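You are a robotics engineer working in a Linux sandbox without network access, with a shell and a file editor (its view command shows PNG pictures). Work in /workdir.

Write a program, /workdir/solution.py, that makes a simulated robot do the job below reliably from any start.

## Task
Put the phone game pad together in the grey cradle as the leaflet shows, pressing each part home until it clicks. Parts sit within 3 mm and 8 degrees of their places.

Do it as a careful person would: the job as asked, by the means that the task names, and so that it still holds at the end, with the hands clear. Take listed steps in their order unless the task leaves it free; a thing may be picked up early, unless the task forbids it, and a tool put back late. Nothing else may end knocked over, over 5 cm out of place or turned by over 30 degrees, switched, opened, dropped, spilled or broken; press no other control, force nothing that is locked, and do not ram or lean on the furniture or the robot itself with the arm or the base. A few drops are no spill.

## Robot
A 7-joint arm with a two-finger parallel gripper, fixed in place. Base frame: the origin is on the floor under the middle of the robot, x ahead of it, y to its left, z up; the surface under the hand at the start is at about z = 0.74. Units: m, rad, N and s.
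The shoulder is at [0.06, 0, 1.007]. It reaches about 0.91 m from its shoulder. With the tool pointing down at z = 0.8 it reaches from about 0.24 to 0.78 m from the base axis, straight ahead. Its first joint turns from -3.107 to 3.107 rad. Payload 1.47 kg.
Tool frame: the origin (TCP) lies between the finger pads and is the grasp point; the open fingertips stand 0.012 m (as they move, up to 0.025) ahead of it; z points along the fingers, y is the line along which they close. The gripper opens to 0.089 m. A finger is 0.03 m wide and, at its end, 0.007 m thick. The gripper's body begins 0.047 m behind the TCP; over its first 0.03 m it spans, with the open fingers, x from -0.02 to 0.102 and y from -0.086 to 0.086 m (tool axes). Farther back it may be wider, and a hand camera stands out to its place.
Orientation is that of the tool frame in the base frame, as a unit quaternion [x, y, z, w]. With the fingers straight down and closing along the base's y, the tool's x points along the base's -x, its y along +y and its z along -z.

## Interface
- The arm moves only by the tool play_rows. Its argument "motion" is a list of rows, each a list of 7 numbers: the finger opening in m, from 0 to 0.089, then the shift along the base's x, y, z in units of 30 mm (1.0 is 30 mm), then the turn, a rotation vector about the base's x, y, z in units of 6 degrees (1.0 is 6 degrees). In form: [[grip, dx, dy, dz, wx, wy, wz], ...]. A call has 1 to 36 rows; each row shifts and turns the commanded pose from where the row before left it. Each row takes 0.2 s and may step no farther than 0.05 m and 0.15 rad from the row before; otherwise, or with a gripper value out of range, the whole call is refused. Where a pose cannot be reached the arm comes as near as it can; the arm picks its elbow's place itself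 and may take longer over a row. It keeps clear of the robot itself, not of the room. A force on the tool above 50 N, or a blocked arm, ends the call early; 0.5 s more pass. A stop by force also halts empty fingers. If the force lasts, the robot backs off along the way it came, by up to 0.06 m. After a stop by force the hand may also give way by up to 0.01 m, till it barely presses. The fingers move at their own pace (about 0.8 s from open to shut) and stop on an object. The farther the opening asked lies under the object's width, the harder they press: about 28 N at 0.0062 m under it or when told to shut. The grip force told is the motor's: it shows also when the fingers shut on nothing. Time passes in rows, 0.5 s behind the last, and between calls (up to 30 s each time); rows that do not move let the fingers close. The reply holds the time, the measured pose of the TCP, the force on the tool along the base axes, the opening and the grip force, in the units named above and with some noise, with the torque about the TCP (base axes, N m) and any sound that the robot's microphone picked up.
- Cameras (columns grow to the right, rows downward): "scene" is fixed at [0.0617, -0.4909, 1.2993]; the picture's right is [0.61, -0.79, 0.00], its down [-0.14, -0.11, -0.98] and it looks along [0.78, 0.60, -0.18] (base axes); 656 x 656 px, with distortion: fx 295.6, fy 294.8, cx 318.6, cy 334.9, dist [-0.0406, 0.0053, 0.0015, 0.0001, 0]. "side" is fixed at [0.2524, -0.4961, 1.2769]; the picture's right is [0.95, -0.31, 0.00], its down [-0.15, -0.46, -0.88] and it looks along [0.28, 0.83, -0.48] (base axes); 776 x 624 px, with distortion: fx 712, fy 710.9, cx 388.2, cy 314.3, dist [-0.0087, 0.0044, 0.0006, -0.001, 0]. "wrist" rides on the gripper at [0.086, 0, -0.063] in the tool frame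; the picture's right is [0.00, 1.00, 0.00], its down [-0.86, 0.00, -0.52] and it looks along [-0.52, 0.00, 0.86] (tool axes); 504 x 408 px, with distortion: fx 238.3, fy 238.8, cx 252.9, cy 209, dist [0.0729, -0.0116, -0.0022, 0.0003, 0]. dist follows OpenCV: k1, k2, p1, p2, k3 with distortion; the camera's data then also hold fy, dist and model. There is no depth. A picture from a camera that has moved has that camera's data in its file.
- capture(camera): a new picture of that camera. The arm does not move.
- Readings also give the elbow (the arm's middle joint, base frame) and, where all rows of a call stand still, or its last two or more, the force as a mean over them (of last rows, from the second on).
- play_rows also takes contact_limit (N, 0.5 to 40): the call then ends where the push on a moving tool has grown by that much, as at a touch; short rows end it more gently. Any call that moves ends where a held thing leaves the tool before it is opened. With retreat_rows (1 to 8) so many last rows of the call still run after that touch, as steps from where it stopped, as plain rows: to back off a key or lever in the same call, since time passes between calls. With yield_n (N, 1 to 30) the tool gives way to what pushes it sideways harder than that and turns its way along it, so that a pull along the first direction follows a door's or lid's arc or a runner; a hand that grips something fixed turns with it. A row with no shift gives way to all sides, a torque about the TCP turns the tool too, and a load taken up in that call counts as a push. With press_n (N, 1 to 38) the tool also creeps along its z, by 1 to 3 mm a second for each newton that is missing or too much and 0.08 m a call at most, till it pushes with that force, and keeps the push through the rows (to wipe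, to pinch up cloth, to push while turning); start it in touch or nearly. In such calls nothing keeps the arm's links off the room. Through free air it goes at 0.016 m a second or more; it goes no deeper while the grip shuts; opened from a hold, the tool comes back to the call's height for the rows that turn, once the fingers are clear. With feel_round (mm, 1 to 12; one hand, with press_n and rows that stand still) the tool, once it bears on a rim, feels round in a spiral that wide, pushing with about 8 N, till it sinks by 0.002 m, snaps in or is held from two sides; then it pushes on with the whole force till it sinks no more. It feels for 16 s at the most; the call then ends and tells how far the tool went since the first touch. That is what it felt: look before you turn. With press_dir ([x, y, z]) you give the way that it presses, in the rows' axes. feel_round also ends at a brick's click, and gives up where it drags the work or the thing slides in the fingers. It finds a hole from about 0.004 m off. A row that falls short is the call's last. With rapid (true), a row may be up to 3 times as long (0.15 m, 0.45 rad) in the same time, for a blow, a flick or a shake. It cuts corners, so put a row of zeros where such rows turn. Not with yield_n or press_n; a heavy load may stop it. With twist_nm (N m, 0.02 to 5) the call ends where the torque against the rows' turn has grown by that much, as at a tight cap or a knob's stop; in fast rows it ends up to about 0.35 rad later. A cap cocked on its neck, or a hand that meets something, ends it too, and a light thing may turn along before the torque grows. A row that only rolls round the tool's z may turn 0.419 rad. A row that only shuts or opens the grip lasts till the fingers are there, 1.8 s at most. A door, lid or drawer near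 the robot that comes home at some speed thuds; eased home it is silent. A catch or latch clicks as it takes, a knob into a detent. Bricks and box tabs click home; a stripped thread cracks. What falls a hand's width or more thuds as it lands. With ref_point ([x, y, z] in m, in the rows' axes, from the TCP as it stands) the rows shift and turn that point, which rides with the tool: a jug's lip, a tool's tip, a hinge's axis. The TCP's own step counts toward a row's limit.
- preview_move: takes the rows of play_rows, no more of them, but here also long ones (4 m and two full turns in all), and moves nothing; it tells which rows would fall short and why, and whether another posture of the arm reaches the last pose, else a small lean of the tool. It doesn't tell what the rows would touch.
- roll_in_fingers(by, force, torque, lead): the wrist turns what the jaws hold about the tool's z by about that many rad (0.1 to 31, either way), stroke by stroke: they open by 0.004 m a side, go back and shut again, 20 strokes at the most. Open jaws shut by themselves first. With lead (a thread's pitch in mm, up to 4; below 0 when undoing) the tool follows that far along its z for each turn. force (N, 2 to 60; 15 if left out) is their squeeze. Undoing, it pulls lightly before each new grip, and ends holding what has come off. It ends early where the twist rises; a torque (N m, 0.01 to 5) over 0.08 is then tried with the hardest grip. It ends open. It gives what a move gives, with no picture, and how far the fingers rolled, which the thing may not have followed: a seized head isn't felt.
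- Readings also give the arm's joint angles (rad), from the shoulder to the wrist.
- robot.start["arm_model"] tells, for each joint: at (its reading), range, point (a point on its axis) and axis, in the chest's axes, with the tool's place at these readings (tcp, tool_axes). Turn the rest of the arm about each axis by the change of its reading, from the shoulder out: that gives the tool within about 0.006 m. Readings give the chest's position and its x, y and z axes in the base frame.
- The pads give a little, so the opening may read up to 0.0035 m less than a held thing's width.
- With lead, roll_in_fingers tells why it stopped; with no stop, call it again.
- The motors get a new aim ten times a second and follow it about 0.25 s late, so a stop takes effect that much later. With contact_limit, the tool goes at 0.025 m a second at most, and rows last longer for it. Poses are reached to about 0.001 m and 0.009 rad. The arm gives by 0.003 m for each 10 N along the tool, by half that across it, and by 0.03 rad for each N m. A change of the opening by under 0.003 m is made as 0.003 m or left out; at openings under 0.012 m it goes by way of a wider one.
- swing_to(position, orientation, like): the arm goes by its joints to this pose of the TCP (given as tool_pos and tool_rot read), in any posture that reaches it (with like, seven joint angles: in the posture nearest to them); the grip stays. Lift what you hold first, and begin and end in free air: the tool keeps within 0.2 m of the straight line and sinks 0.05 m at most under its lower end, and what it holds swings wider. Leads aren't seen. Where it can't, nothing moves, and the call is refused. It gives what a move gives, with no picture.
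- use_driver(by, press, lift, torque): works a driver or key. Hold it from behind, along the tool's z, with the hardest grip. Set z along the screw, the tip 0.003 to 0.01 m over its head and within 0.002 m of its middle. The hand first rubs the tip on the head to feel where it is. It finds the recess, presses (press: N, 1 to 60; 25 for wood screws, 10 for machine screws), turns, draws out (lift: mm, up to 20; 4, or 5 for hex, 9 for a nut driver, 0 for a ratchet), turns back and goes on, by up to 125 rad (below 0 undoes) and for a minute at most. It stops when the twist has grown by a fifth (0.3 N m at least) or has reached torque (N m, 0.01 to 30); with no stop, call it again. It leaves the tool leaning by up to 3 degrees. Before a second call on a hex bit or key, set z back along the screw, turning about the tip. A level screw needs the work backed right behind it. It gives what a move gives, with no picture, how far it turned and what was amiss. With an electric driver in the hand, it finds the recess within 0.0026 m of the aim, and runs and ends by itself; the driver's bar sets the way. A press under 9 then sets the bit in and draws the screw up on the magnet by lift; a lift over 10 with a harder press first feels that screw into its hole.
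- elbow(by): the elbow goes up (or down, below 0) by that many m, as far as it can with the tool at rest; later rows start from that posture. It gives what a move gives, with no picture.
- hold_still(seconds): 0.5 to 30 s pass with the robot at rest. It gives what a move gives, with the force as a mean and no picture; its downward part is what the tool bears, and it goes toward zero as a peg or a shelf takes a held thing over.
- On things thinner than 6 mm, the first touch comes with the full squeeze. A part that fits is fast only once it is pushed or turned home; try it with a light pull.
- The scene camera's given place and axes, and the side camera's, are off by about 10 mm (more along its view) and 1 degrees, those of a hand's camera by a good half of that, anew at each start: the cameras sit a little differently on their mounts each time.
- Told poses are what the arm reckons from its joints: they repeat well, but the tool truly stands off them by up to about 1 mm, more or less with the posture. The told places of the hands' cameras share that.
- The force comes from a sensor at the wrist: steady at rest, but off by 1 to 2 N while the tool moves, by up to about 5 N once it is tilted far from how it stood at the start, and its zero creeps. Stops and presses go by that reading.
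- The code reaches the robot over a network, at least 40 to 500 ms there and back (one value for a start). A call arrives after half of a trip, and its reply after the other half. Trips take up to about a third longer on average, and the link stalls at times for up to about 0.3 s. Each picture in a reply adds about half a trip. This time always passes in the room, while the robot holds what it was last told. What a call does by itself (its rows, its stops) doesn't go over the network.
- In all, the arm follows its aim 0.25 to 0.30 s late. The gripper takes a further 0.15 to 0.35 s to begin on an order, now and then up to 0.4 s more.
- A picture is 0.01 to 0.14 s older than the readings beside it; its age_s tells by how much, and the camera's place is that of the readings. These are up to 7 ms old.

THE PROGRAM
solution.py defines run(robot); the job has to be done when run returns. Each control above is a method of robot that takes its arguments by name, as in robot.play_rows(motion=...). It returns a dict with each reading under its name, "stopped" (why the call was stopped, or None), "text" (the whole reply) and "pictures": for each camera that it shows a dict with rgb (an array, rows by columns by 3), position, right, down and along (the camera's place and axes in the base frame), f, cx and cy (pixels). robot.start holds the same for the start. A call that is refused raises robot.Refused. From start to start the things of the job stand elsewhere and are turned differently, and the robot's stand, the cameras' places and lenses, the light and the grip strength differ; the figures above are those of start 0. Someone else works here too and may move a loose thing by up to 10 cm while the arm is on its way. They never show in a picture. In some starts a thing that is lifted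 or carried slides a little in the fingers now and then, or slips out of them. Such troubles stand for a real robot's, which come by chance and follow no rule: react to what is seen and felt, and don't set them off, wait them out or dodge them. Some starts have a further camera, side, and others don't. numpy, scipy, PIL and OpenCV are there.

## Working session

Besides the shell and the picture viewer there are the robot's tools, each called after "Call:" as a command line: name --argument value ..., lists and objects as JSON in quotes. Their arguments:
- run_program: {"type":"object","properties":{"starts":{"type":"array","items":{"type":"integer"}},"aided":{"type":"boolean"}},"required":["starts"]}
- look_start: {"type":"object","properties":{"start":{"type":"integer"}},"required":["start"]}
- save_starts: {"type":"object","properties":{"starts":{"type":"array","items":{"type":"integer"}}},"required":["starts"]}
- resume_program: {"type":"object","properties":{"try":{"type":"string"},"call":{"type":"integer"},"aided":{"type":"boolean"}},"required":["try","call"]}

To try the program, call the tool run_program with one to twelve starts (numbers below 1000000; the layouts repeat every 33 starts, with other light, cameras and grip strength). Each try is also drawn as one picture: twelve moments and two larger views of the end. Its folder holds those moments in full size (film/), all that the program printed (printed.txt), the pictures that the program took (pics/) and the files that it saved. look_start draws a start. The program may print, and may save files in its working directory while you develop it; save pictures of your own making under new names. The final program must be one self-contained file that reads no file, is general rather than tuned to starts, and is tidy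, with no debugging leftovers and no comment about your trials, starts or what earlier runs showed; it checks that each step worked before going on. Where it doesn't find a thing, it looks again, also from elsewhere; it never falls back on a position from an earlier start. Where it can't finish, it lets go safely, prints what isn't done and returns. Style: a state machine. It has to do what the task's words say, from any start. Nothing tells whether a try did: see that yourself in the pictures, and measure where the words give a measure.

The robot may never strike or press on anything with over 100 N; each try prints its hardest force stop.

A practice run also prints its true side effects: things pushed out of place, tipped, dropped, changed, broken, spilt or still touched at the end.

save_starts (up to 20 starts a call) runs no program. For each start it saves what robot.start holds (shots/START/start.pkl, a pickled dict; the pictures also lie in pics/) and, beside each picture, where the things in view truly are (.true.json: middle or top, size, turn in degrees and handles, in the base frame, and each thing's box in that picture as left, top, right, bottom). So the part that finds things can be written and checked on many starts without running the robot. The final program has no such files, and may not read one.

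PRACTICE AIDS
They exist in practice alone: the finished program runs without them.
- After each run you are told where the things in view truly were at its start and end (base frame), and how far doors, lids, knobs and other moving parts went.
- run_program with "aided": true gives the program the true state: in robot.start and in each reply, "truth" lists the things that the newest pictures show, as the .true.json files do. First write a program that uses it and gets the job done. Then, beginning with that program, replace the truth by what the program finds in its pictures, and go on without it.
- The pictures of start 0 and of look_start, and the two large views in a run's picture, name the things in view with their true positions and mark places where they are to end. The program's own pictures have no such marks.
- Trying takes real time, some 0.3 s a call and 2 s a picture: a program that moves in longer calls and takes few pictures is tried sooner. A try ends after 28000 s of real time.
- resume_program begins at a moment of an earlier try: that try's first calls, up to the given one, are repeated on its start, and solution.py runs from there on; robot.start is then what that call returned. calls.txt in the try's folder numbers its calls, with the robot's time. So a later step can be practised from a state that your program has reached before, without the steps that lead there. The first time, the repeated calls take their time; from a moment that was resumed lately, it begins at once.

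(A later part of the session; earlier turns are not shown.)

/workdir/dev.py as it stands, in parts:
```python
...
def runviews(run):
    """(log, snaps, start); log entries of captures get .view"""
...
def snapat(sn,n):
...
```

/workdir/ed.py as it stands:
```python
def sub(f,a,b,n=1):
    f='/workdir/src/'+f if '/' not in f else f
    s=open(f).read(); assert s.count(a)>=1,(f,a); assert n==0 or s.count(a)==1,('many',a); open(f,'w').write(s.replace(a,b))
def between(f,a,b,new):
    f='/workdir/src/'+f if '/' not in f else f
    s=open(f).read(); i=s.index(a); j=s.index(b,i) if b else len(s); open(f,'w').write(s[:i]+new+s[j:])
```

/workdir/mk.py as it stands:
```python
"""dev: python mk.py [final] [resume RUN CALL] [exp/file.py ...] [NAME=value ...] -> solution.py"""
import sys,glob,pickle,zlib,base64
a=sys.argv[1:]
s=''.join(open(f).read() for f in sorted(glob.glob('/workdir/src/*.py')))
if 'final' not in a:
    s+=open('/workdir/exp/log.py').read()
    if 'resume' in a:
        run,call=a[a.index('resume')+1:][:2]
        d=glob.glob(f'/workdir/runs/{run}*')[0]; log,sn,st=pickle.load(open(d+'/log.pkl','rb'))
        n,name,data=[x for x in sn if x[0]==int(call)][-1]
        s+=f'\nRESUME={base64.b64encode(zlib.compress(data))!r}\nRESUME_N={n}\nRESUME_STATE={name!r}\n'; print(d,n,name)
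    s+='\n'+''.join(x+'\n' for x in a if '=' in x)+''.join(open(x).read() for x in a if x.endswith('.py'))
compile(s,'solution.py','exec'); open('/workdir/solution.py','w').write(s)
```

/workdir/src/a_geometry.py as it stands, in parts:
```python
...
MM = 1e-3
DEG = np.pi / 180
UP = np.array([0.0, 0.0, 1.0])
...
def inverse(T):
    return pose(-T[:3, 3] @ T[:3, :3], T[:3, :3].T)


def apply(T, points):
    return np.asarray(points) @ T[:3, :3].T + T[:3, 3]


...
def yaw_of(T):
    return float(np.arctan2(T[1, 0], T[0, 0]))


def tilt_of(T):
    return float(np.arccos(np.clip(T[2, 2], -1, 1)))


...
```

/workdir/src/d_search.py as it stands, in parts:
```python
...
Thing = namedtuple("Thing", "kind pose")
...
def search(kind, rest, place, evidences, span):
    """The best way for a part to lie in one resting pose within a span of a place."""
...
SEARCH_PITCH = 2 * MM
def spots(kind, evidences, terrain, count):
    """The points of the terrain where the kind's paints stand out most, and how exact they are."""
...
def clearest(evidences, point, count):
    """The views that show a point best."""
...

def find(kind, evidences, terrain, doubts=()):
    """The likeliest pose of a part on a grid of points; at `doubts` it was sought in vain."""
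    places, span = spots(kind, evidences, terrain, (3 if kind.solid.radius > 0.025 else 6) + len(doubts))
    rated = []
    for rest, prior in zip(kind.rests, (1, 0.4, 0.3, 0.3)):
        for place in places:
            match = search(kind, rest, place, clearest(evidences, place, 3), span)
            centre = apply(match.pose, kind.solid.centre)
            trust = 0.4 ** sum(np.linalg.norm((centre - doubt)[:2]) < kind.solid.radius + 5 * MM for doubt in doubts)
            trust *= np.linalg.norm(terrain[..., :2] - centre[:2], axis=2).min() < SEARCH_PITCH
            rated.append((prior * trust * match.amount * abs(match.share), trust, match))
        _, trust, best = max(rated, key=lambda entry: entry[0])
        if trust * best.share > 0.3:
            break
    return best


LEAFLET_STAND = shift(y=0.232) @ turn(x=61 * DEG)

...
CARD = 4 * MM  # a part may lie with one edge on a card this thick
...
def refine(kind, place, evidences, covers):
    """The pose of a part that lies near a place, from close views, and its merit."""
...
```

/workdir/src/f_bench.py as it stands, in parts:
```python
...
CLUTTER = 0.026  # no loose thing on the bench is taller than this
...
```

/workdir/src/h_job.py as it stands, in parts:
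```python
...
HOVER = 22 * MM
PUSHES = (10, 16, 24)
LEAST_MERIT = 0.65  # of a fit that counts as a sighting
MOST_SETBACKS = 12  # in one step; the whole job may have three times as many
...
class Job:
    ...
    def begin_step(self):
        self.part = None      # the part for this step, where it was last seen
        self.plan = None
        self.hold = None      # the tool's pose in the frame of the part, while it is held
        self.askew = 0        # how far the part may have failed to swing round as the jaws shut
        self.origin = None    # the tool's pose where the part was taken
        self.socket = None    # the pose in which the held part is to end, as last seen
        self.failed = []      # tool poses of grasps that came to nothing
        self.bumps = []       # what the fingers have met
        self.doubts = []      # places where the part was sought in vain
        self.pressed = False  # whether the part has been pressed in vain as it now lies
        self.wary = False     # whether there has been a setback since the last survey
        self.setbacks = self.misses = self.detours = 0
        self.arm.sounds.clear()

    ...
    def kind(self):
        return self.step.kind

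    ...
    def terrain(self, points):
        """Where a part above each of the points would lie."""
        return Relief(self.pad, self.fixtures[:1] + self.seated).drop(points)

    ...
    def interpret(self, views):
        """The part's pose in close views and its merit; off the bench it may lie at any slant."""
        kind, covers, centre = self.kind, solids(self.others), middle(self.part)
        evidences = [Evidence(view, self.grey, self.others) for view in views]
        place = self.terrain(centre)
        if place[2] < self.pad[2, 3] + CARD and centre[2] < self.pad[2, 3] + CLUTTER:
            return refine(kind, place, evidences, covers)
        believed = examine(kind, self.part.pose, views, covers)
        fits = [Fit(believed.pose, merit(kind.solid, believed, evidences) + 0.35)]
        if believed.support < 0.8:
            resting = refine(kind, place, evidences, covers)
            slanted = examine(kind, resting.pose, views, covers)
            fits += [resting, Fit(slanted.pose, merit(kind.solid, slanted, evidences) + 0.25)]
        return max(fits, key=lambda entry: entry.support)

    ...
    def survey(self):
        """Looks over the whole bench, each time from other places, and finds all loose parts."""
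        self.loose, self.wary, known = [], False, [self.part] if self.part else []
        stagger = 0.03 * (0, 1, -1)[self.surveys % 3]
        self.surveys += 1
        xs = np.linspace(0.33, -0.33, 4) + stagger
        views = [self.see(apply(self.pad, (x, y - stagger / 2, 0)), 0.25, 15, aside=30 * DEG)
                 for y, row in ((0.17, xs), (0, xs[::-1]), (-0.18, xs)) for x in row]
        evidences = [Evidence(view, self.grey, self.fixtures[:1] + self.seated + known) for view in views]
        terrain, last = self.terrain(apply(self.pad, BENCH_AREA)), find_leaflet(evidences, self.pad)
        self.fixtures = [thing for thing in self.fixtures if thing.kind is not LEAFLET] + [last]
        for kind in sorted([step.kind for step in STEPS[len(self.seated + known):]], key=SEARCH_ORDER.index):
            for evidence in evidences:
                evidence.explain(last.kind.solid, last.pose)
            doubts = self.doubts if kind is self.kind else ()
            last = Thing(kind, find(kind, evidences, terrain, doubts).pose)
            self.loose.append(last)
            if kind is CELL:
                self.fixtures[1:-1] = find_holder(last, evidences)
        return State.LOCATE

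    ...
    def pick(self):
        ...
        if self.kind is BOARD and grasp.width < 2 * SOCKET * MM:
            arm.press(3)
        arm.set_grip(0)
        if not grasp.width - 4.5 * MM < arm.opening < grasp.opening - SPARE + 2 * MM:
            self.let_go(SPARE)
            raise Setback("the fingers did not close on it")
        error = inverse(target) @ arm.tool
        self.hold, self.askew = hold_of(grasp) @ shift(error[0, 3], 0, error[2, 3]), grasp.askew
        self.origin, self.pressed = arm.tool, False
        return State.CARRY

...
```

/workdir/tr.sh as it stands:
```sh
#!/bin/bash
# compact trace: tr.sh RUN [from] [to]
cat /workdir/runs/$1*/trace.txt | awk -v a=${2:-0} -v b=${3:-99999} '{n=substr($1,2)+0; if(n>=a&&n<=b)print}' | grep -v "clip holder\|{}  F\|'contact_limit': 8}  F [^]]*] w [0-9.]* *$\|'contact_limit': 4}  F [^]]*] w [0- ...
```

View /workdir/v/a.png

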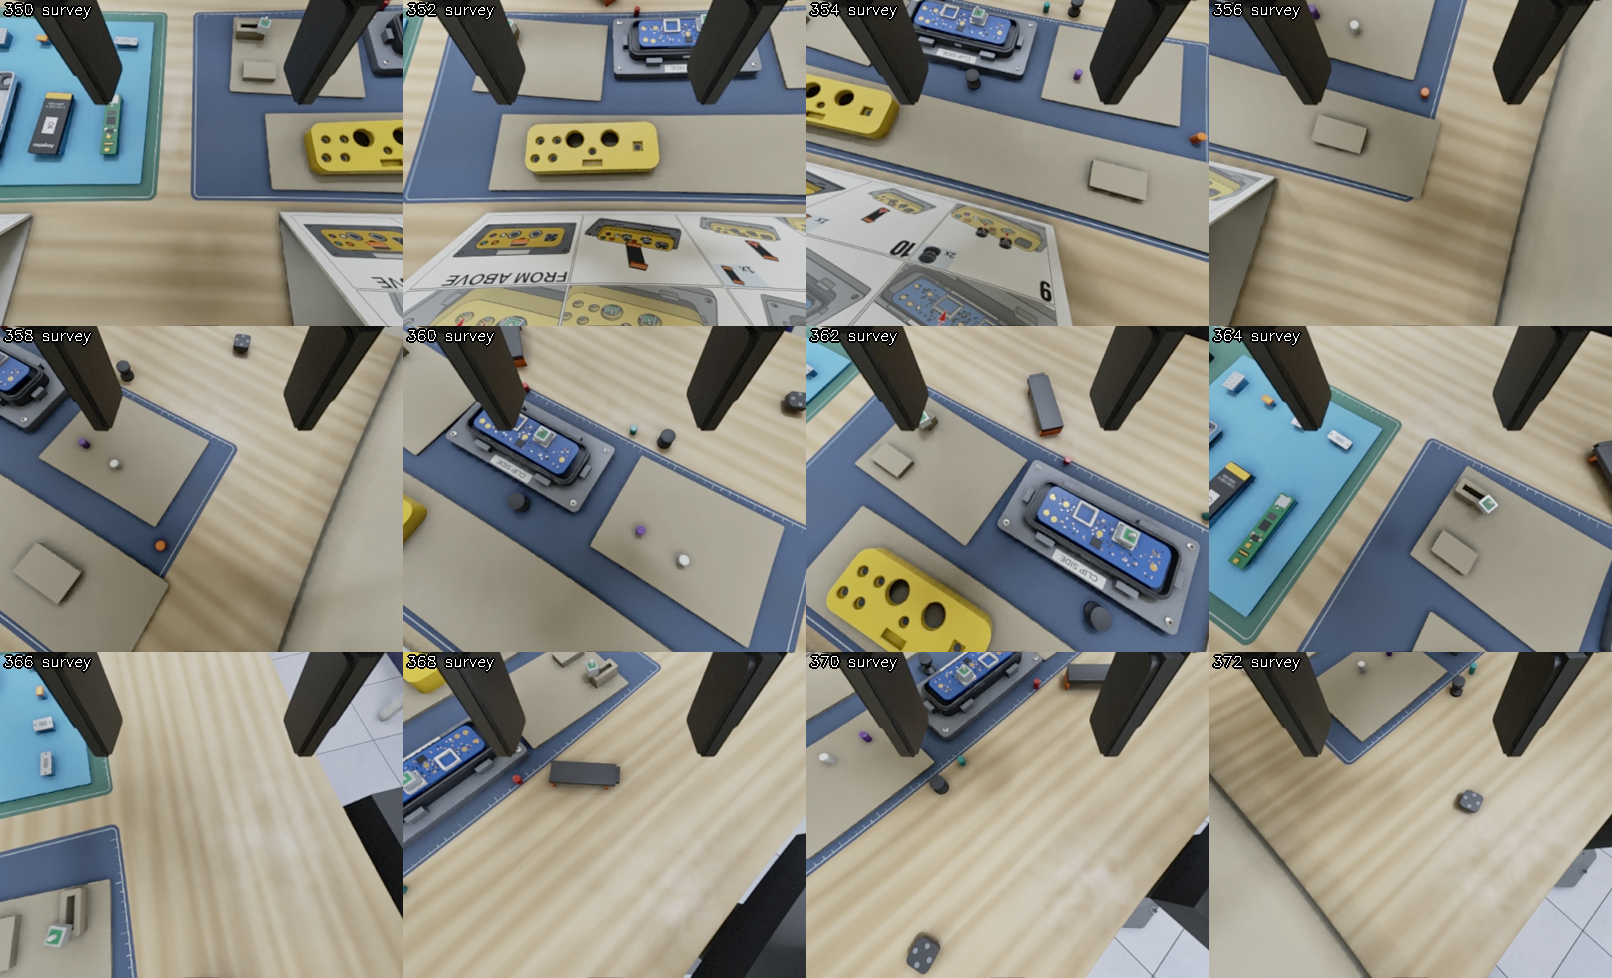

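```bash
cd /workdir; cat src/g_plan.py; grep -n "floors\|HOLDER\|PEDESTAL" src/b_parts.py; cat ed.py
```

```text
# ---------------------------------------------------------------- choosing grasps

LEANS = np.array([0, 12, -12, 25, -25, 33, -33, -45, -57, -62]) * DEG
ASKEW = np.array([0, 12, -12, 22, -22, 31, -31]) * DEG  # the part swings round, some or all the way, as the jaws close
RELEASE_LEANS = -65 * DEG, 33 * DEG  # beyond them the back of the hand or its camera meets the bench
PAD_WIDTH, PAD_LENGTH = 0.03, 0.036
SHOVE = 25 * MM
SPARE = 8 * MM  # the fingers come down this much wider than they must

# tool: the pose of the hand that takes the part; part: its pose once the jaws have squared it
GRASP = np.dtype([("tool", float, (4, 4)), ("part", float, (4, 4)), ("lean", float), ("askew", float),
                  ("width", float), ("opening", float), ("cost", float)])
# goal: the pose in which the part is let go; berth: the fixture that it then is in, None for the bench
Plan = namedtuple("Plan", "grasp goal berth")


def hold_of(grasp):
    """The tool's pose in the frame of the part."""
    return np.linalg.inv(grasp.part) @ grasp.tool


def pinches(patch, lean):
    """Places for the middle of the fingertips on a side of a part, seen along the closing line.

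    Gives places, centres of contact and costs: a deep grip in the middle of part and pad is cheap.
    """
    along, back = np.array([np.cos(lean), np.sin(lean)]), np.array([-np.sin(lean), np.cos(lean)])
    low, high = patch.min(0), patch.max(0)
    steps = np.maximum((2.5 * MM, 0.7 * MM), (high - low) / 25)
    count = int(((high[0] - low[0]) / 2 + PAD_WIDTH) / steps[0])
    corners = grid((low[0] + high[0]) / 2 + steps[0] * np.arange(-count, count + 1),
                   np.arange(high[1] - 3.5 * MM, low[1] - 6 * MM, -steps[1]))[..., :2].reshape(-1, 2)
    tips = corners + along * np.copysign(PAD_WIDTH / 2, lean)
    offsets = patch - tips[:, None]
    depths = np.min([offsets @ back, PAD_WIDTH / 2 - np.abs(offsets @ along), PAD_LENGTH - offsets @ back], 0)
    firm = depths.max(1) > 3 * MM
    tips, depths = tips[firm], depths[firm]
    contacts = (depths > 0) @ patch / (depths > 0).sum(1, keepdims=True)
    shallow = np.clip(1 - depths.max(1) / (9 * MM), 0, 1)
    return tips, contacts, (4 * shallow ** 2 + 12 * np.abs(contacts[:, 0]) + 1.2 * abs(lean)
                            + 25 * np.abs((contacts - tips) @ along) + 10 * (contacts - tips) @ back)


def flanks(thing):
    """The ways to close on a part's first block, or on its two ends, along a level line.

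    Gives the part's squared pose, a level frame with y along that line, points on the block's
    side in that frame's x and z, and the width.
    """
    kind, solid = thing.kind, thing.kind.solid
    first = solid.blocks[0].vertices
    if kind.turns:
        ways = [(thing.pose, turn(z=yaw * DEG), first) for yaw in range(0, 360, 90)]
    else:
        ways = [(thing.pose @ turn(z=yaw * DEG), np.eye(4), first) for yaw in range(0, 360, 15)]
    if np.ptp(first[:, 2]) > solid.high[2] - 2 * MM:
        ways += [(thing.pose, way, solid.hull) for way in (ON_FRONT, ON_BACK)]
    for T, way, vertices in ways:
        block = apply(inverse(way), vertices)
        closing, width = (T @ way)[:3, 1], np.ptp(block[:, 1])
        if abs(closing[2]) > (0.5 if kind.turns or tilt_of(T) < 1 else 0.14) or width > 0.07:
            continue
        level = unit(closing * (1, 1, 0))
        part = about_middle(solid, T, turn(*np.cross(closing, level)))
        frame = shift(*middle(thing)) @ turn(z=np.arctan2(-level[0], level[1]))
        side = block[block[:, 1] > block[:, 1].max() - 0.2 * MM]
        xs, zs = (np.linspace(side[:, k].min(), side[:, k].max(), int(np.ptp(side[:, k]) / MM) + 1) for k in (0, 2))
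        patch = apply(way, grid(xs, zs, block[:, 1].max()).reshape(-1, 3)[:, [0, 2, 1]])
        patch = patch[solid.contains(0.98 * patch + 0.02 * vertices.mean(0))]
        yield part, frame, apply(inverse(frame) @ part, patch)[:, ::2], width


def socket_grasps(board):
    """Grasps of the board by one of its sockets, for when the fingertips cannot get beside its edges."""
    ways = list(itertools.product(STICK_PLACES, range(0, 360, 90), (0, 5, -5, 10, -10)))
    batch = np.zeros(len(ways), GRASP)
    batch["tool"] = [board.pose @ shift(x * MM, y * MM, 2.4 * MM) @ hand_down(yaw * DEG)
                     @ shift(aside * MM, 0, -fingertip(SOCKET * MM)) for (x, y), yaw, aside in ways]
    batch["part"], batch["width"], batch["opening"] = board.pose, SOCKET * MM, SOCKET * MM + SPARE
    batch["cost"] = [8 + 0.1 * abs(aside) for _, _, aside in ways]
    return batch


def grasps(thing, bench):
    """All grasps of a part that keep the fingertips off the bench or card under it."""
    solid = thing.kind.solid
    ground = min(CARD, apply(thing.pose, solid.hull)[:, 2].min() - bench)
    found = [socket_grasps(thing) if thing.kind is BOARD else np.zeros(0, GRASP)]
    for (part, frame, patch, width), lean in itertools.product(flanks(thing), LEANS):
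        tips, contacts, costs = pinches(patch, lean)
        lowest = frame[2, 3] + tips[:, 1] - abs(np.sin(lean)) * PAD_WIDTH / 2 - bench
        tools = np.tile(hand_down(0, lean) @ shift(z=-fingertip(width)), (len(tips), 1, 1))
        tools[:, [0, 2], 3] += tips
        pivots = apply(frame, contacts[:, :1] * (1, 0, 0))
        for askew in ASKEW if lean < -20 * DEG and (thing.kind.turns or tilt_of(part) > 1) else ASKEW[:1]:
            swings = np.tile(turn(z=askew), (len(tips), 1, 1))
            swings[:, :3, 3] = pivots - apply(turn(z=askew), pivots)
            batch = np.zeros(len(tips), GRASP)
            batch["tool"], batch["part"], batch["lean"] = swings @ frame @ tools, swings @ part, lean
            batch["askew"], batch["width"] = askew, width
            batch["opening"] = min(WIDEST, width / np.cos(askew) + 1.4 * PAD_WIDTH * abs(np.tan(askew)) + SPARE)
            wedging = thing.kind is BOARD and lean > -40 * DEG  # a finger's end may ride up on its thin edge
            batch["cost"] = costs + (3 + 4 * wedging) * abs(askew) + (askew != 0) + 0.8 * (lowest < CARD)
            margin = np.ptp(patch[:, 0]) / 2 - width / 2 * abs(np.tan(askew)) - 0.012
            central = (askew == 0) | (np.abs(contacts[:, 0]) < max(margin, 2 * MM))
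            found.append(batch[central & (lowest > ground + 0.7 * MM)])
    return np.concatenate(found).view(np.recarray)


class Planner:
    """Finds a grasp of a part that also serves to put it in its seat, or else nearer to that."""

    def __init__(self, kinematics, pad, others):
        self.kinematics, self.pad, self.others = kinematics, pad, others
        self.relief = Relief(pad, others)

    def strains(self, relief, tools, openings, gap):
        """How awkward each pose and opening is, inf unless the hand has that gap and gets there."""
        strains = np.full(len(tools), np.inf)
        for opening in set(openings):
            alike = openings == opening
            strains[alike] = np.where(relief.hand_gap(tools[alike], opening) > gap, 0, np.inf)
        for rise in (0, 0.03):
            clear = strains < np.inf
            strains[clear] += self.kinematics.strains(shift(z=rise) @ tools[clear]) / 2
        return strains

    def picks(self, thing, failed, steepest=None):
        """The grasps that the hand has room and reach for, in batches, cheapest first.

        With `steepest` they are to serve for seating: the hand leans by no more than that once
        the part is upright, and a part that is small or has to be turned up is taken squarely.
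        """
        relief, hull = Relief(self.pad, self.others + [thing]), thing.kind.solid.hull
        found = grasps(thing, self.pad[2, 3])
        if steepest:
            slack = 0 if tilt_of(thing.pose) > 45 * DEG else (35 if thing.kind in LARGE else 15) * DEG
            found = found[(-hold_of(found)[:, 2, 2] >= np.cos(steepest)) & (np.abs(found.askew) <= slack)]
        for tool in failed:
            found.cost += np.abs(found.tool - tool).max((1, 2)) < 0.1
        found = found[np.argsort(found.cost)]
        room = min(0, self.relief.gap([thing.pose], hull)[0]) - 3 * MM
        for first in range(0, len(found), 2000):
            batch = found[first:first + 2000]
            batch = batch[self.relief.gap(batch.part, hull) > room]
            for width, opening in set(zip(batch.width, batch.opening)):
                stroke = np.vstack([hand_outline(span)[0] for span in np.arange(width, opening, 12 * MM)])
                alike = (batch.width == width) & (batch.opening == opening)
                batch.cost[alike] += np.where(self.relief.gap(batch.tool[alike], stroke) > 0, 0, np.inf)
            batch = batch[batch.cost < np.inf]
            batch.cost += self.strains(relief, batch.tool, batch.opening, 0.5 * MM)
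            if (batch.cost < np.inf).any():
                yield batch[np.argsort(batch.cost)][:np.sum(batch.cost < np.inf)]

    def direct(self, thing, berths, failed=()):
        """A plan that takes the part straight to the first of the berths that it can, if any."""
        kind = thing.kind
        for grasps_at_hand in self.picks(thing, failed, (63 if kind is BOARD else 34) * DEG):
            for berth in berths:
                ways = 2 if berth.kind is HOLDER else kind.turns or 4
                goals = np.array([berth.pose @ turn(z=2 * np.pi * way / ways) for way in range(ways)])
                batch, ends = np.repeat(grasps_at_hand, ways), np.tile(goals, (len(grasps_at_hand), 1, 1))
                tools = ends @ hold_of(batch)
                costs = batch.cost + 0.5 * np.arccos(-tools[:, 2, 2].clip(-1, 1)) \
                    + 0.1 * np.abs(tools[:, :3, 1] @ self.pad[:3, 0]) \
                    + self.strains(self.relief, tools, batch.width + 0.5 * MM, MM - kind.drop)
                if costs.min() < np.inf:
                    return Plan(batch[costs.argmin()], ends[costs.argmin()], berth.kind)
        return None

    def turnovers(self, thing, failed):
        """Ways to put the part down as near to upright as can be, best first.

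        Each is a grasp, the part's pose when let go over the origin and its pose once settled.
        """
        kind, options = thing.kind, {}
        for batch in self.picks(thing, failed):
            for grasp in batch[np.unique(np.c_[batch.lean, hold_of(batch)[:, :3].reshape(-1, 12)].round(3),
                                         axis=0, return_index=True)[1]]:
                to_part = inverse(hold_of(grasp))
                axes = (hand_down(0) @ to_part)[:3, :3]
                axis = axes[:, 2 if abs(axes[1, 2]) < 0.5 else 0]
                for wanted in wrap(np.arctan2(axis[0], axis[2]) + np.arange(4) * np.pi / 2):
                    lean = np.clip(wanted, *RELEASE_LEANS)
                    held, settled = hand_down(0, lean) @ to_part, hand_down(0, wanted) @ to_part
                    corner = -fingertip(grasp.width) * np.cos(lean) - PAD_WIDTH / 2 * abs(np.sin(lean))
                    cost = grasp.cost - 5 * settled[2, 2] + 4 * abs(wanted - lean) + 0.3 * abs(lean)
                    key = tuple(np.round([wanted, *grasp.tool[:3, :3].ravel()], 1))
                    if abs(wanted - lean) < 29 * DEG and cost < options.get(key, (np.inf,))[0] \
                            and corner > apply(held, kind.solid.hull)[:, 2].min() + MM \
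                            and any(abs(settled[2, 2] - rest[2, 2]) < 0.1 for rest in kind.rests):
                        options[key] = cost, grasp, *[kind.resting(T, (0, 0, 0), 0) for T in (held, settled)]
            if len(options) > 30:
                break
        return [option[1:] for option in sorted(options.values(), key=lambda option: option[0])]

    def free_spots(self, radius):
        """Level frames on the bare bench in front of the mat with that much room round them."""
        places = grid(np.arange(-0.36, 0.37, 0.03), (-0.15, -0.18, -0.21, -0.24)).reshape(-1, 3)
        spots = np.array([self.pad @ pose(place) for place in places])
        ring = np.array([(r * np.cos(a), r * np.sin(a), 0) for a in np.arange(24) * 15 * DEG
                         for r in np.linspace(0, radius, 8)])
        costs = np.abs(np.linalg.norm(spots[:, :2, 3], axis=1) - 0.56) + 0.1 * (places[:, 1] > -0.17)
        spots = spots[np.argsort(costs)]
        return spots[self.relief.gap(spots, ring, wide=True) > -MM]

    def staged(self, thing, berths, failed=()):
        """A plan that puts the part on the bench, if possible so that it goes to a berth from there."""
        spots, fallback = self.free_spots(thing.kind.solid.radius + 0.02)[:24], None
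        for grasp, held, settled in self.turnovers(thing, failed)[:4]:
            for yaw in np.array([0, 4, 2, 6, 1, 3, 5, 7]) * 45 * DEG:
                frames = spots @ turn(z=yaw)
                strains = self.strains(self.relief, frames @ held @ hold_of(grasp),
                                       np.full(len(frames), grasp.width + SPARE), 0.3 * MM)
                if strains.min() < np.inf:
                    frame = frames[np.argmin(strains + 0.02 * np.arange(len(frames)))]
                    plan = Plan(grasp, frame @ held, None)
                    if self.direct(Thing(thing.kind, frame @ settled), berths):
                        return plan
                    fallback = fallback or plan
            if fallback:
                break
        return fallback

    def tug(self, thing):
        """A pose that sets a corner of the shut fingertips in a hollow of a big part, and a pull.

        The pull draws the part toward the robot; the board only as far as it stays on its riser.
        """
        solid, shoulder = thing.kind.solid, self.kinematics.shoulder
        hollows = apply(thing.pose, [(x * MM, y * MM, solid.high[2]) for x, y in STICK_PLACES])
        hollow = min(hollows, key=lambda point: np.linalg.norm(point - shoulder))
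        inward = unit((shoulder - hollow) * (1, 1, 0))
        tools = np.array([shift(*hollow) @ hand_down(np.arctan2(inward[1], inward[0]) + aside, lean)
                          @ shift(x=PAD_WIDTH / 2, z=-fingertip(0))
                          for lean, aside in combinations((-35, -45), (0, -15, 15, -30, 30)) * DEG])
        strains = self.strains(self.relief, tools, np.zeros(len(tools)), 0)
        limit = np.array((25, 9, 0) if thing.kind is BOARD else (60, 60, 0)) * MM
        pull = thing.pose[:3, :3] @ np.clip(0.06 * inward @ thing.pose[:3, :3], -limit, limit) * (1, 1, 0)
        shares = np.linspace(0.1, 1, 10)
        free = self.relief.gap([shift(*share * pull) @ thing.pose for share in shares], solid.skin, wide=True) > -2 * MM
        if strains.min() == np.inf or not free[0]:
            raise Setback("it is out of reach")
        return (shift(z=-solid.high[2]) @ tools[strains.argmin()],
                pull * shares[np.logical_and.accumulate(free)][-1] - 0.5 * MM * UP)

    def shove(self, thing):
        """A pose of the shut fingertips beside a small part, and a push that takes it to more room."""
        relief, solid = Relief(self.pad, self.others + [thing]), thing.kind.solid
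        hull = apply(thing.pose, solid.hull)
        foot = np.r_[middle(thing)[:2], hull[:, 2].min()]
        level = min(hull[:, 2].max() - 3 * MM, max(foot[2], self.pad[2, 3] + CARD) + MM)

        def crowding(yaw):
            end = foot + apply(turn(z=yaw), (SHOVE, 0, 0))
            around = [shift(*point) for point in end + square(solid.radius + 0.018, 13)]
            gaps = self.relief.gap(around, np.zeros((1, 3)))
            return np.mean(gaps < -3 * MM) + 2 * abs(np.linalg.norm(end[:2]) - 0.5)

        for yaw in sorted(np.arange(24) * 15 * DEG, key=crowding):
            frame = shift(*foot[:2], level) @ turn(z=yaw)
            rear = apply(inverse(frame), hull)[:, 0].min() - 2.5 * MM
            tools = np.array([frame @ shift(rear - half) @ hand_down(aside * DEG) @ shift(z=-fingertip(0))
                              for aside, half in ((90, 7 * MM), (270, 7 * MM), (0, 15 * MM), (180, 15 * MM))])
            way = np.array([shift(*share * SHOVE * frame[:3, 0]) for share in (0.25, 0.5, 0.75, 1)])
            if self.relief.gap(way, hull).min() > -3 * MM:
                strains = self.strains(relief, tools, np.zeros(4), 0) \
                    + sum(self.strains(self.relief, step @ tools, np.zeros(4), 0) for step in way)
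                if strains.min() < np.inf:
                    return tools[strains.argmin()], SHOVE * frame[:3, 0]
        raise Setback("there is no way to take it")

    def push(self, point):
        """The pose in which the shut fingertips bear on a point with most room."""
        yaws = yaw_of(self.pad) + np.arange(24) * 15 * DEG
        tools = np.array([shift(*point) @ hand_down(yaw) @ shift(z=-fingertip(0)) for yaw in yaws])
        merits = np.minimum(self.relief.hand_gap(tools, 0), 4 * MM) - MM * self.kinematics.strains(tools)
        return tools[np.argmax(merits + 0.1 * MM * np.cos(4 * (yaws - yaws[0])))]
27:    floors: the heights in mm of what it may lie on (bench, card, riser); drop: how many mm above
31:    def __init__(self, name, turns, *blocks, spacing=1.2, rests=(UPRIGHT,), floors=(0, 4), drop=0, release=3):
35:        self.floors = np.array(floors) * MM
74:HOLDER = Kind(
78:    floors=(4,))
105:    spacing=2, floors=(0, 4, 12), drop=1.5, release=1.6)
114:    spacing=2, floors=(0, 4, 12), drop=4.5)
def sub(f,a,b,n=1):
    f='/workdir/src/'+f if '/' not in f else f
    s=open(f).read(); assert s.count(a)>=1,(f,a); assert n==0 or s.count(a)==1,('many',a); open(f,'w').write(s.replace(a,b))
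def between(f,a,b,new):
    f='/workdir/src/'+f if '/' not in f else f
    s=open(f).read(); i=s.index(a); j=s.index(b,i) if b else len(s); open(f,'w').write(s[:i]+new+s[j:])
```

```bash
cd /workdir; cat dev.py; cat t45.py; sed -n '/^class Kind/,/^def /p' src/b_parts.py; nproc
```

```text
"""dev: load the sections as one namespace"""
import glob as _g
for _f in sorted(_g.glob('/workdir/src/*.py')): exec(compile(open(_f).read(),_f,'exec'))
np.set_printoptions(precision=4,suppress=True,linewidth=170)
def overlay(view,items,size=(420,320),pad=8,gamma=0.55,covers=()):
    """crop round the first item, edges drawn as dots; picture turned upright"""
    uvs=[]
    for solid,T in items:
        e=solid.edges(apply(inverse(T),view.eye),0.8/238); P=apply(T,e.points); uvs.append(view.project(P[~view.hides(P,covers)]))
    box=view.project(apply(items[0][1],items[0][0].hull)); lo=box.min(0)-pad; hi=box.max(0)+pad; s=min(size[0]/(hi-lo)[0],size[1]/(hi-lo)[1]); c=(lo+hi)/2
    A=np.array([[-s,0,size[0]/2+c[0]*s],[0,-s,size[1]/2+c[1]*s]]); im=cv2.warpAffine((255*(np.clip(view.rgb[:,:,::-1],0,255)/255.)**gamma).astype(np.uint8),A,size,flags=cv2.INTER_CUBIC)
    for uv,col in zip(uvs,[(255,0,255),(0,255,0),(255,255,0),(0,0,255)]*9):
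        for q in uv@A[:,:2].T+A[:,2]: cv2.circle(im,(int(q[0]*8),int(q[1]*8)),8,col,-1,cv2.LINE_AA,3)
    return im
def sheet(ims,n,name='/workdir/v/a.png',labels=None):
    ims=[i.copy() for i in ims]
    for i,l in zip(ims,labels or []): cv2.putText(i,str(l),(3,14),0,0.5,(0,0,0),3); cv2.putText(i,str(l),(3,14),0,0.5,(255,255,255),1)
    ims=ims+[np.zeros_like(ims[0])]*(-len(ims)%n)
    cv2.imwrite(name,np.vstack([np.hstack(ims[i:i+n]) for i in range(0,len(ims),n)]))
import pickle
def runlog(run):
    import glob; return pickle.load(open(glob.glob(f'/workdir/runs/{run:03d}_*/log.pkl')[0],'rb'))
def crop(rgb,box=(100,130,404,408),s=1.5,gamma=0.5):
    x0,y0,x1,y1=box; return cv2.resize((255*(np.asarray(rgb)[y0:y1,x0:x1,::-1][::-1,::-1]/255.)**gamma).astype(np.uint8),None,fx=s,fy=s,interpolation=cv2.INTER_CUBIC)
def runviews(run):
    """(log, snaps, start); log entries of captures get .view"""
    import glob; d=sorted(glob.glob(f'/workdir/runs/{run}*'))[0]
    log,sn,st=pickle.load(open(d+'/log.pkl','rb')); last=st
    for e in log:
        if 'tool_pos' in e['reply']: last=e['reply']
        if e['pic'] is not None and e['args']['camera']=='wrist':
            v=View(e['pic']); v.tool=pose(last['tool_pos'],v.pose[:3,:3]@CAMERA_IN_TOOL[:3,:3].T); v.pose=v.tool@CAMERA_IN_TOOL@e['mount']; v.covers=[(fingers(last['opening']),v.tool)]
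            v.truth=e['reply'].get('truth'); v.n=e['n']; v.state=e['state']; v.step=e['step']; e['view']=v
    return log,sn,st
KINDS={k.name:k for k in [*SEARCH_ORDER,CRADLE,LEAFLET,HOLDER,BUMP]}
def snapat(sn,n):
    import types
    def dec(v):
        if isinstance(v,tuple) and v and isinstance(v[0],str) and v[0]=='T': return Thing(KINDS[v[1]],v[2])
        if isinstance(v,tuple) and v and isinstance(v[0],str) and v[0]=='P':
            g=np.zeros(1,GRASP)
            for k in v[1]: g[k]=v[1][k]
            return Plan(g.view(np.recarray)[0],v[2],CRADLE if v[3] is True else KINDS.get(v[3]))
        if isinstance(v,list): return [dec(x) for x in v]
        return v
    a,b=pickle.loads([x for x in sn if x[0]<=n][-1][2]); J=Job.__new__(Job); J.__dict__.update({k:dec(v) for k,v in a.items()}); J.arm=types.SimpleNamespace(**b); return J
def full(v,gamma=0.6,s=1): return cv2.resize((255*(v.rgb[::-1,::-1,::-1]/255.)**gamma).astype(np.uint8),None,fx=s,fy=s,interpolation=cv2.INTER_CUBIC)
"""overlay of the part as known at call N on views: RUN N n1,n2"""
exec(open('data.py').read())
import sys
ims=[];labs=[]
log,sn,st=runviews(sys.argv[1]); J=snapat(sn,int(sys.argv[2]))
for n in map(int,sys.argv[3].split(',')):
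    v=[e['view'] for e in log if 'view' in e and e['n']>=n][0]
    ims.append(overlay(v,[(J.kind.solid,J.part.pose)],size=(520,420),pad=int(sys.argv[4]) if len(sys.argv)>4 else 20,gamma=0.45)); labs.append(f'{v.n}')
sheet(ims,3,labels=labs)
class Kind:
    """A kind of part. The fingers take it by its first block.

    turns: how many ways round it fits (0: any way); rests: how it can lie on the bench;
    floors: the heights in mm of what it may lie on (bench, card, riser); drop: how many mm above
    its seat it may be let go; release: by how many mm the fingers may open there.
    """

    def __init__(self, name, turns, *blocks, spacing=1.2, rests=(UPRIGHT,), floors=(0, 4), drop=0, release=3):
        self.name, self.turns, self.rests = name, turns, rests
        self.drop, self.release = drop * MM, release * MM
        self.solid = Solid(*blocks, spacing=spacing)
        self.floors = np.array(floors) * MM

    def resting(self, rest, place, yaw):
        """Its pose when it lies on a point with its middle above it."""
        under = np.r_[apply(rest, self.solid.centre)[:2], apply(rest, self.solid.hull)[:, 2].min()]
        return shift(*place) @ turn(z=yaw) @ shift(*-under) @ rest

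    @property
    def flip(self):
        """The motion in its own frame that swaps its top and its bottom."""
        return about_middle(self.solid, UPRIGHT, UPSIDE_DOWN)

    def yaws(self, rest, step):
        """The yaws at which a resting pose looks different."""
        period = 2 * np.pi if abs(rest[2, 2]) < 0.99 else 2 * np.pi / self.turns if self.turns else step
        return np.arange(0, period - 1e-6, step)


def button(colour, width, height, bevel=0.8):
2
```

```bash
cd /workdir; cat > /tmp/e.py <<'EOF'
exec(open('/workdir/ed.py').read())
between('d_search.py','def find(kind, evidences, terrain, doubts=()):','LEAFLET_STAND = ','''def find(kind, evidences, terrain, doubts=(), lifts=(0,)):
    """The likeliest pose of a part on a grid of points, or higher by one of the lifts.

    At `doubts` it was sought in vain.
    """
    solid, rated = kind.solid, []
    for lift in lifts:
        places, span = spots(kind, evidences, terrain + lift * UP, (3 if solid.radius > 0.025 else 6) + len(doubts))
        for rest, prior in zip(kind.rests, np.multiply((1, 0.4, 0.3, 0.3), 0.6 if lift else 1)):
            for place in places:
                match = search(kind, rest, place, clearest(evidences, place, 3), span)
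                centre = apply(match.pose, solid.centre)
                trust = 0.4 ** sum(np.linalg.norm((centre - doubt)[:2]) < solid.radius + 5 * MM for doubt in doubts)
                trust *= np.linalg.norm(terrain[..., :2] - centre[:2], axis=2).min() < SEARCH_PITCH
                rated.append((prior * trust * match.amount * abs(match.share), trust, match))
            _, trust, best = max(rated, key=lambda entry: entry[0])
            if trust * best.share > 0.3:
                return best
    return best


''')
sub('h_job.py','''        self.pressed = False  # whether''','''        self.lifts = (0,)     # how high over the terrain the part may lie
        self.pressed = False  # whether''')
sub('h_job.py','''PUSHES = (10, 16, 24)
''','''LIFTS = (0, 8 * MM, 16 * MM)  # a dropped part may land on a riser, the holder or another part
PUSHES = (10, 16, 24)
''')
sub('h_job.py','''        if place[2] < self.pad[2, 3] + CARD and centre[2] < self.pad[2, 3] + CLUTTER:
            return refine(kind, place, evidences, covers)
''','''        if place[2] < self.pad[2, 3] + CARD and centre[2] < self.pad[2, 3] + CLUTTER + max(self.lifts):
            fits = {lift: refine(kind, place + lift * UP, evidences, covers) for lift in self.lifts}
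            return fits[max(fits, key=lambda lift: fits[lift].support - 0.15 * (lift > 0))]
''')
sub('h_job.py','''            doubts = self.doubts if kind is self.kind else ()
            last = Thing(kind, find(kind, evidences, terrain, doubts).pose)
''','''            hints = (self.doubts, self.lifts) if kind is self.kind else ()
            last = Thing(kind, find(kind, evidences, terrain, *hints).pose)
''')
sub('h_job.py','''        self.origin, self.pressed = arm.tool, False
''','''        self.origin, self.pressed, self.lifts = arm.tool, False, (0,)
''')
sub('h_job.py','''            self.hold = None
        if self.hold is not None and self.patience > -2:''','''            self.hold, self.lifts = None, LIFTS
        if self.hold is not None and self.patience > -2:''')
EOF
python /tmp/e.py
cat > t61.py <<'EOF'
"""survey replay with lifts: t61.py RUN N(call of the SURVEY snapshot)"""
import os,sys,time; os.environ['OMP_NUM_THREADS']='1'
exec(open('data.py').read())
log,sn,st=runviews(sys.argv[1])
for n in map(int,sys.argv[2:]):
    J=snapat(sn,n); J.lifts=LIFTS; J.doubts=[]
    V=[e['view'] for e in log if 'view' in e and e['n']>n and e['state']=='survey'][:12]; it=iter(V)
    J.see=lambda *a,**k: next(it)
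    _f=find
    def find(kind,*a,**k):
        t=time.time(); m=_f(kind,*a,**k)
        if kind is J.kind:
            L=inverse(J.pad)@m.pose; print(n,kind.name,round(m.share,2),(L[:3,3]*1000).round(1),round(yaw_of(L)/DEG),round(tilt_of(L)/DEG),round(time.time()-t),'s',flush=True); raise StopIteration
        return m
    try: J.survey()
    except StopIteration: pass
    find=_f
EOF
(python t61.py 031_start524451 348 378 & python t61.py 031_start524451 411 441; wait); sed -n 72,80p src/b_parts.py
```

```text
348 stick module 0.42 [245.3 -19.5  20. ] 163 0 4 s
411 stick module 0.38 [245.5 -17.7  20. ] 177 0 5 s
441 stick module 0.56 [245.2 -18.5  20. ] 157 0 4 s
378 stick module 0.39 [ 305.8 -335.9   27.4] -3 90 6 s
      for at in mirrored(81.5, 0)],
    spacing=3)
HOLDER = Kind(
    "clip holder", 2,
    Block((42, 19.2), (0, 13), "any", corner=2),
    Block((30.4, 7.4), (13, 13.05), "black"),
    floors=(4,))
LEAFLET = Kind(
    "leaflet", 1,
```

```bash
cd /workdir; sed -i "s/if x\[0\]==int(call)\]\[-1\]/if x[0]==int(call)][0 if 'first' in a else -1]/" mk.py; python mk.py resume 031_start524451 348 first STOP_AT=7; sed -n 345,352p runs/031_start524451/calls.txt | cut -c1-200
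```

```text
/workdir/runs/031_start524451 348 recover
345 779.4 s play_rows
346 780.8 s play_rows
347 782.0 s play_rows
348 784.9 s play_rows
349 788.8 s play_rows
350 788.9 s capture
351 791.7 s play_rows
352 791.8 s capture
```

Call:
resume_program --try "031_start524451" --call 348 --aided true

```text
start 524451: the program ran to its end; ended at 908 s after 52 calls; force stops 0; side effects: none; picture: runs/032_start524451/film.png
truly, at the start (base frame, m): pad shell middle [0.709, 0.233, 0.754], turned -92.0 degrees; pouch cell middle [0.594, -0.081, 0.756], turned -91.0 degrees; rumble motor middle [0.455, 0.224, 0.745], turned -154.0 degrees; rumble motor middle [0.569, -0.158, 0.745], turned 54.0 degrees; pad circuit board middle [0.71, 0.408, 0.754], turned -87.0 degrees; stick module middle [0.575, 0.303, 0.752], turned 11.0 degrees; stick module middle [0.528, -0.183, 0.749], turned 104.0 degrees; pad cover middle [0.707, 0.045, 0.753], turned -88.0 degrees; steering key middle [0.326, 0.439, 0.746], turned 18.0 degrees; red button middle [0.481, 0.109, 0.745], turned -37.0 degrees; orange button middle [0.633, 0.495, 0.746], turned 24.0 degrees; teal button middle [0.464, 0.274, 0.746], turned 54.0 degrees; purple button middle [0.577, 0.341, 0.75], turned 30.0 degrees; white button middle [0.581, 0.393, 0.75], turned -152.0 degrees; thumb cap middle [0.62, 0.203, 0.749], turned 101.0 degrees; thumb cap middle [0.457, 0.317, 0.749], turned -103.0 degrees
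truly, at the end (base frame, m): pad shell middle [0.55, 0.17, 0.762], turned -90.0 degrees; pouch cell middle [0.55, 0.17, 0.758], turned 90.0 degrees; rumble motor middle [0.55, 0.223, 0.76], turned 90.0 degrees; rumble motor middle [0.55, 0.117, 0.76], turned -90.0 degrees; pad circuit board middle [0.55, 0.17, 0.769], turned -91.0 degrees; stick module middle [0.541, 0.192, 0.777], turned -90.0 degrees; stick module middle [0.54, 0.15, 0.777], turned -180.0 degrees; pad cover middle [0.707, 0.045, 0.753], turned -88.0 degrees; steering key middle [0.326, 0.439, 0.746], turned 18.0 degrees; red button middle [0.481, 0.109, 0.745], turned -37.0 degrees; orange button middle [0.633, 0.495, 0.746], turned 24.0 degrees; teal button middle [0.464, 0.274, 0.746], turned 54.0 degrees; purple button middle [0.577, 0.341, 0.75], turned 30.0 degrees; white button middle [0.581, 0.393, 0.75], turned -152.0 degrees; thumb cap middle [0.62, 0.203, 0.749], turned 101.0 degrees; thumb cap middle [0.457, 0.317, 0.749], turned -103.0 degrees
WATCHDOG locate
Not done: cover, red button, steering key, orange button, teal button, white button, purple button, thumb cap, thumb cap, phone clip
calls 400 t 908 cpu 47 MB 364
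```

```bash
cd /workdir; W=900 ./tr.sh 032_start524451 | cut -c1-700
```

```text
[348] RECOVER 6 stick module
[348] SURVEY 6 stick module | find cover 0.65 [125.4 157. 4. ] y-0.1 t0.0 | find phone clip 0.76 [157.5 -159.5 14.4] y-136.7 t90.0 | find steering key 0.83 [-269.4 -222.4 0. ] y109.9 t0.0 | find stick module 0.5 [245.5 -18.2 20. ] y163.3 t0.0 | find thumb cap 0.69 [-146.8 -92.6 -0. ] y96.6 t0.0 | find thumb cap 0.65 [-32.8 70.6 0. ] y76.6 t0.0 | find red button 0.61 [61.3 -69. 0. ] y83.3 t0.0 | find orange button 0.68 [-323.8 83.1 0. ] y89.9 t0.0 | find teal button 0.52 [-103.4 -85.1 0. ] y89.9 t0.0 | find white button 0.3 [-222.8 31. 4. ] y96.6 t0.0 | find purple button 0.77 [-170.8 27. 4. ] y103.3 t0.0
[373] LOCATE 6 stick module | refine [248. -14.8 4. ] y68.5 t0.0 0.43 | refine [245.8 -17.3 14. ] y157.1 t0.0 0.64 | refine [245.2 -18. 16. ] y156.0 t0.0 1.05 | at [245.2 -18. 16. ] y156.0 t0.0 plan home w15/23 l0>0 [0. 0. 4.4] cpu10
[379] PICK 6 stick module | fit stick module [-0.7 -0.2 0. ] [0. 0. 1.2] 0.8
[389] CARRY 6 stick module | fit stick module [-1.3 0.03 0. ] [-0. -0. -1.] 0.88 | fit stick module [-0.07 0.01 0.14] [-0. 0. -0.4] 0.88 | fit cradle [0.05 -0.14 -0. ] [0. 0. 0.] 0.84 | fit board [-0.21 -0.13 0. ] [-0. -0. -0.4] 0.84
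[391] SEAT 6 stick module | c2 [-1.2 0.3 1.4] F [-2.6 -0.1 -0.4] LIM  | p5 [-1.3 0.4 0.1] F [-1.9 0. 4.2] | p10 [-1.3 0.9 -0. ] F [-0.9 -1.4 9.8] | p16 [-1.4 0.8 -0.1] F [-0.9 -0.5 13.4] | p24 [-1.5 0.7 -1.3] F [-0.1 -1. 22.3] snap | p2 [-1.3 -0.4 -0.7] F [-1. 2.2 2.7] 
[400] ADVANCE 6 stick module
```

```bash
cd /workdir; python mk.py final; cp solution.py bak/final_0316.py; cp -r src bak/src_0316; python -m pyflakes solution.py 2>&1 | head; awk 'length>120' solution.py | wc -l; grep -n "open(\|pickle\|truth\|import " solution.py; diff bak/final_0125.py solution.py | grep -c '^[<>]'; for s in 186812 868775 934088 565216 615561 474108 462473 468860 567090 234178 733748 351907; do ls -d runs/*_start$s 2>/dev/null; echo -n "$((s%33)) "; done; echo
```

```text
python3.13: No module named pyflakes
0
8:import itertools
9:from collections import namedtuple
10:from enum import Enum, auto
11:from functools import cached_property
13:import cv2
14:import numpy as np
15:from scipy.ndimage import maximum_filter1d
16:from scipy.spatial.transform import Rotation
55
32 17 23 25 12 30 11 29 18 10 26 28 
```

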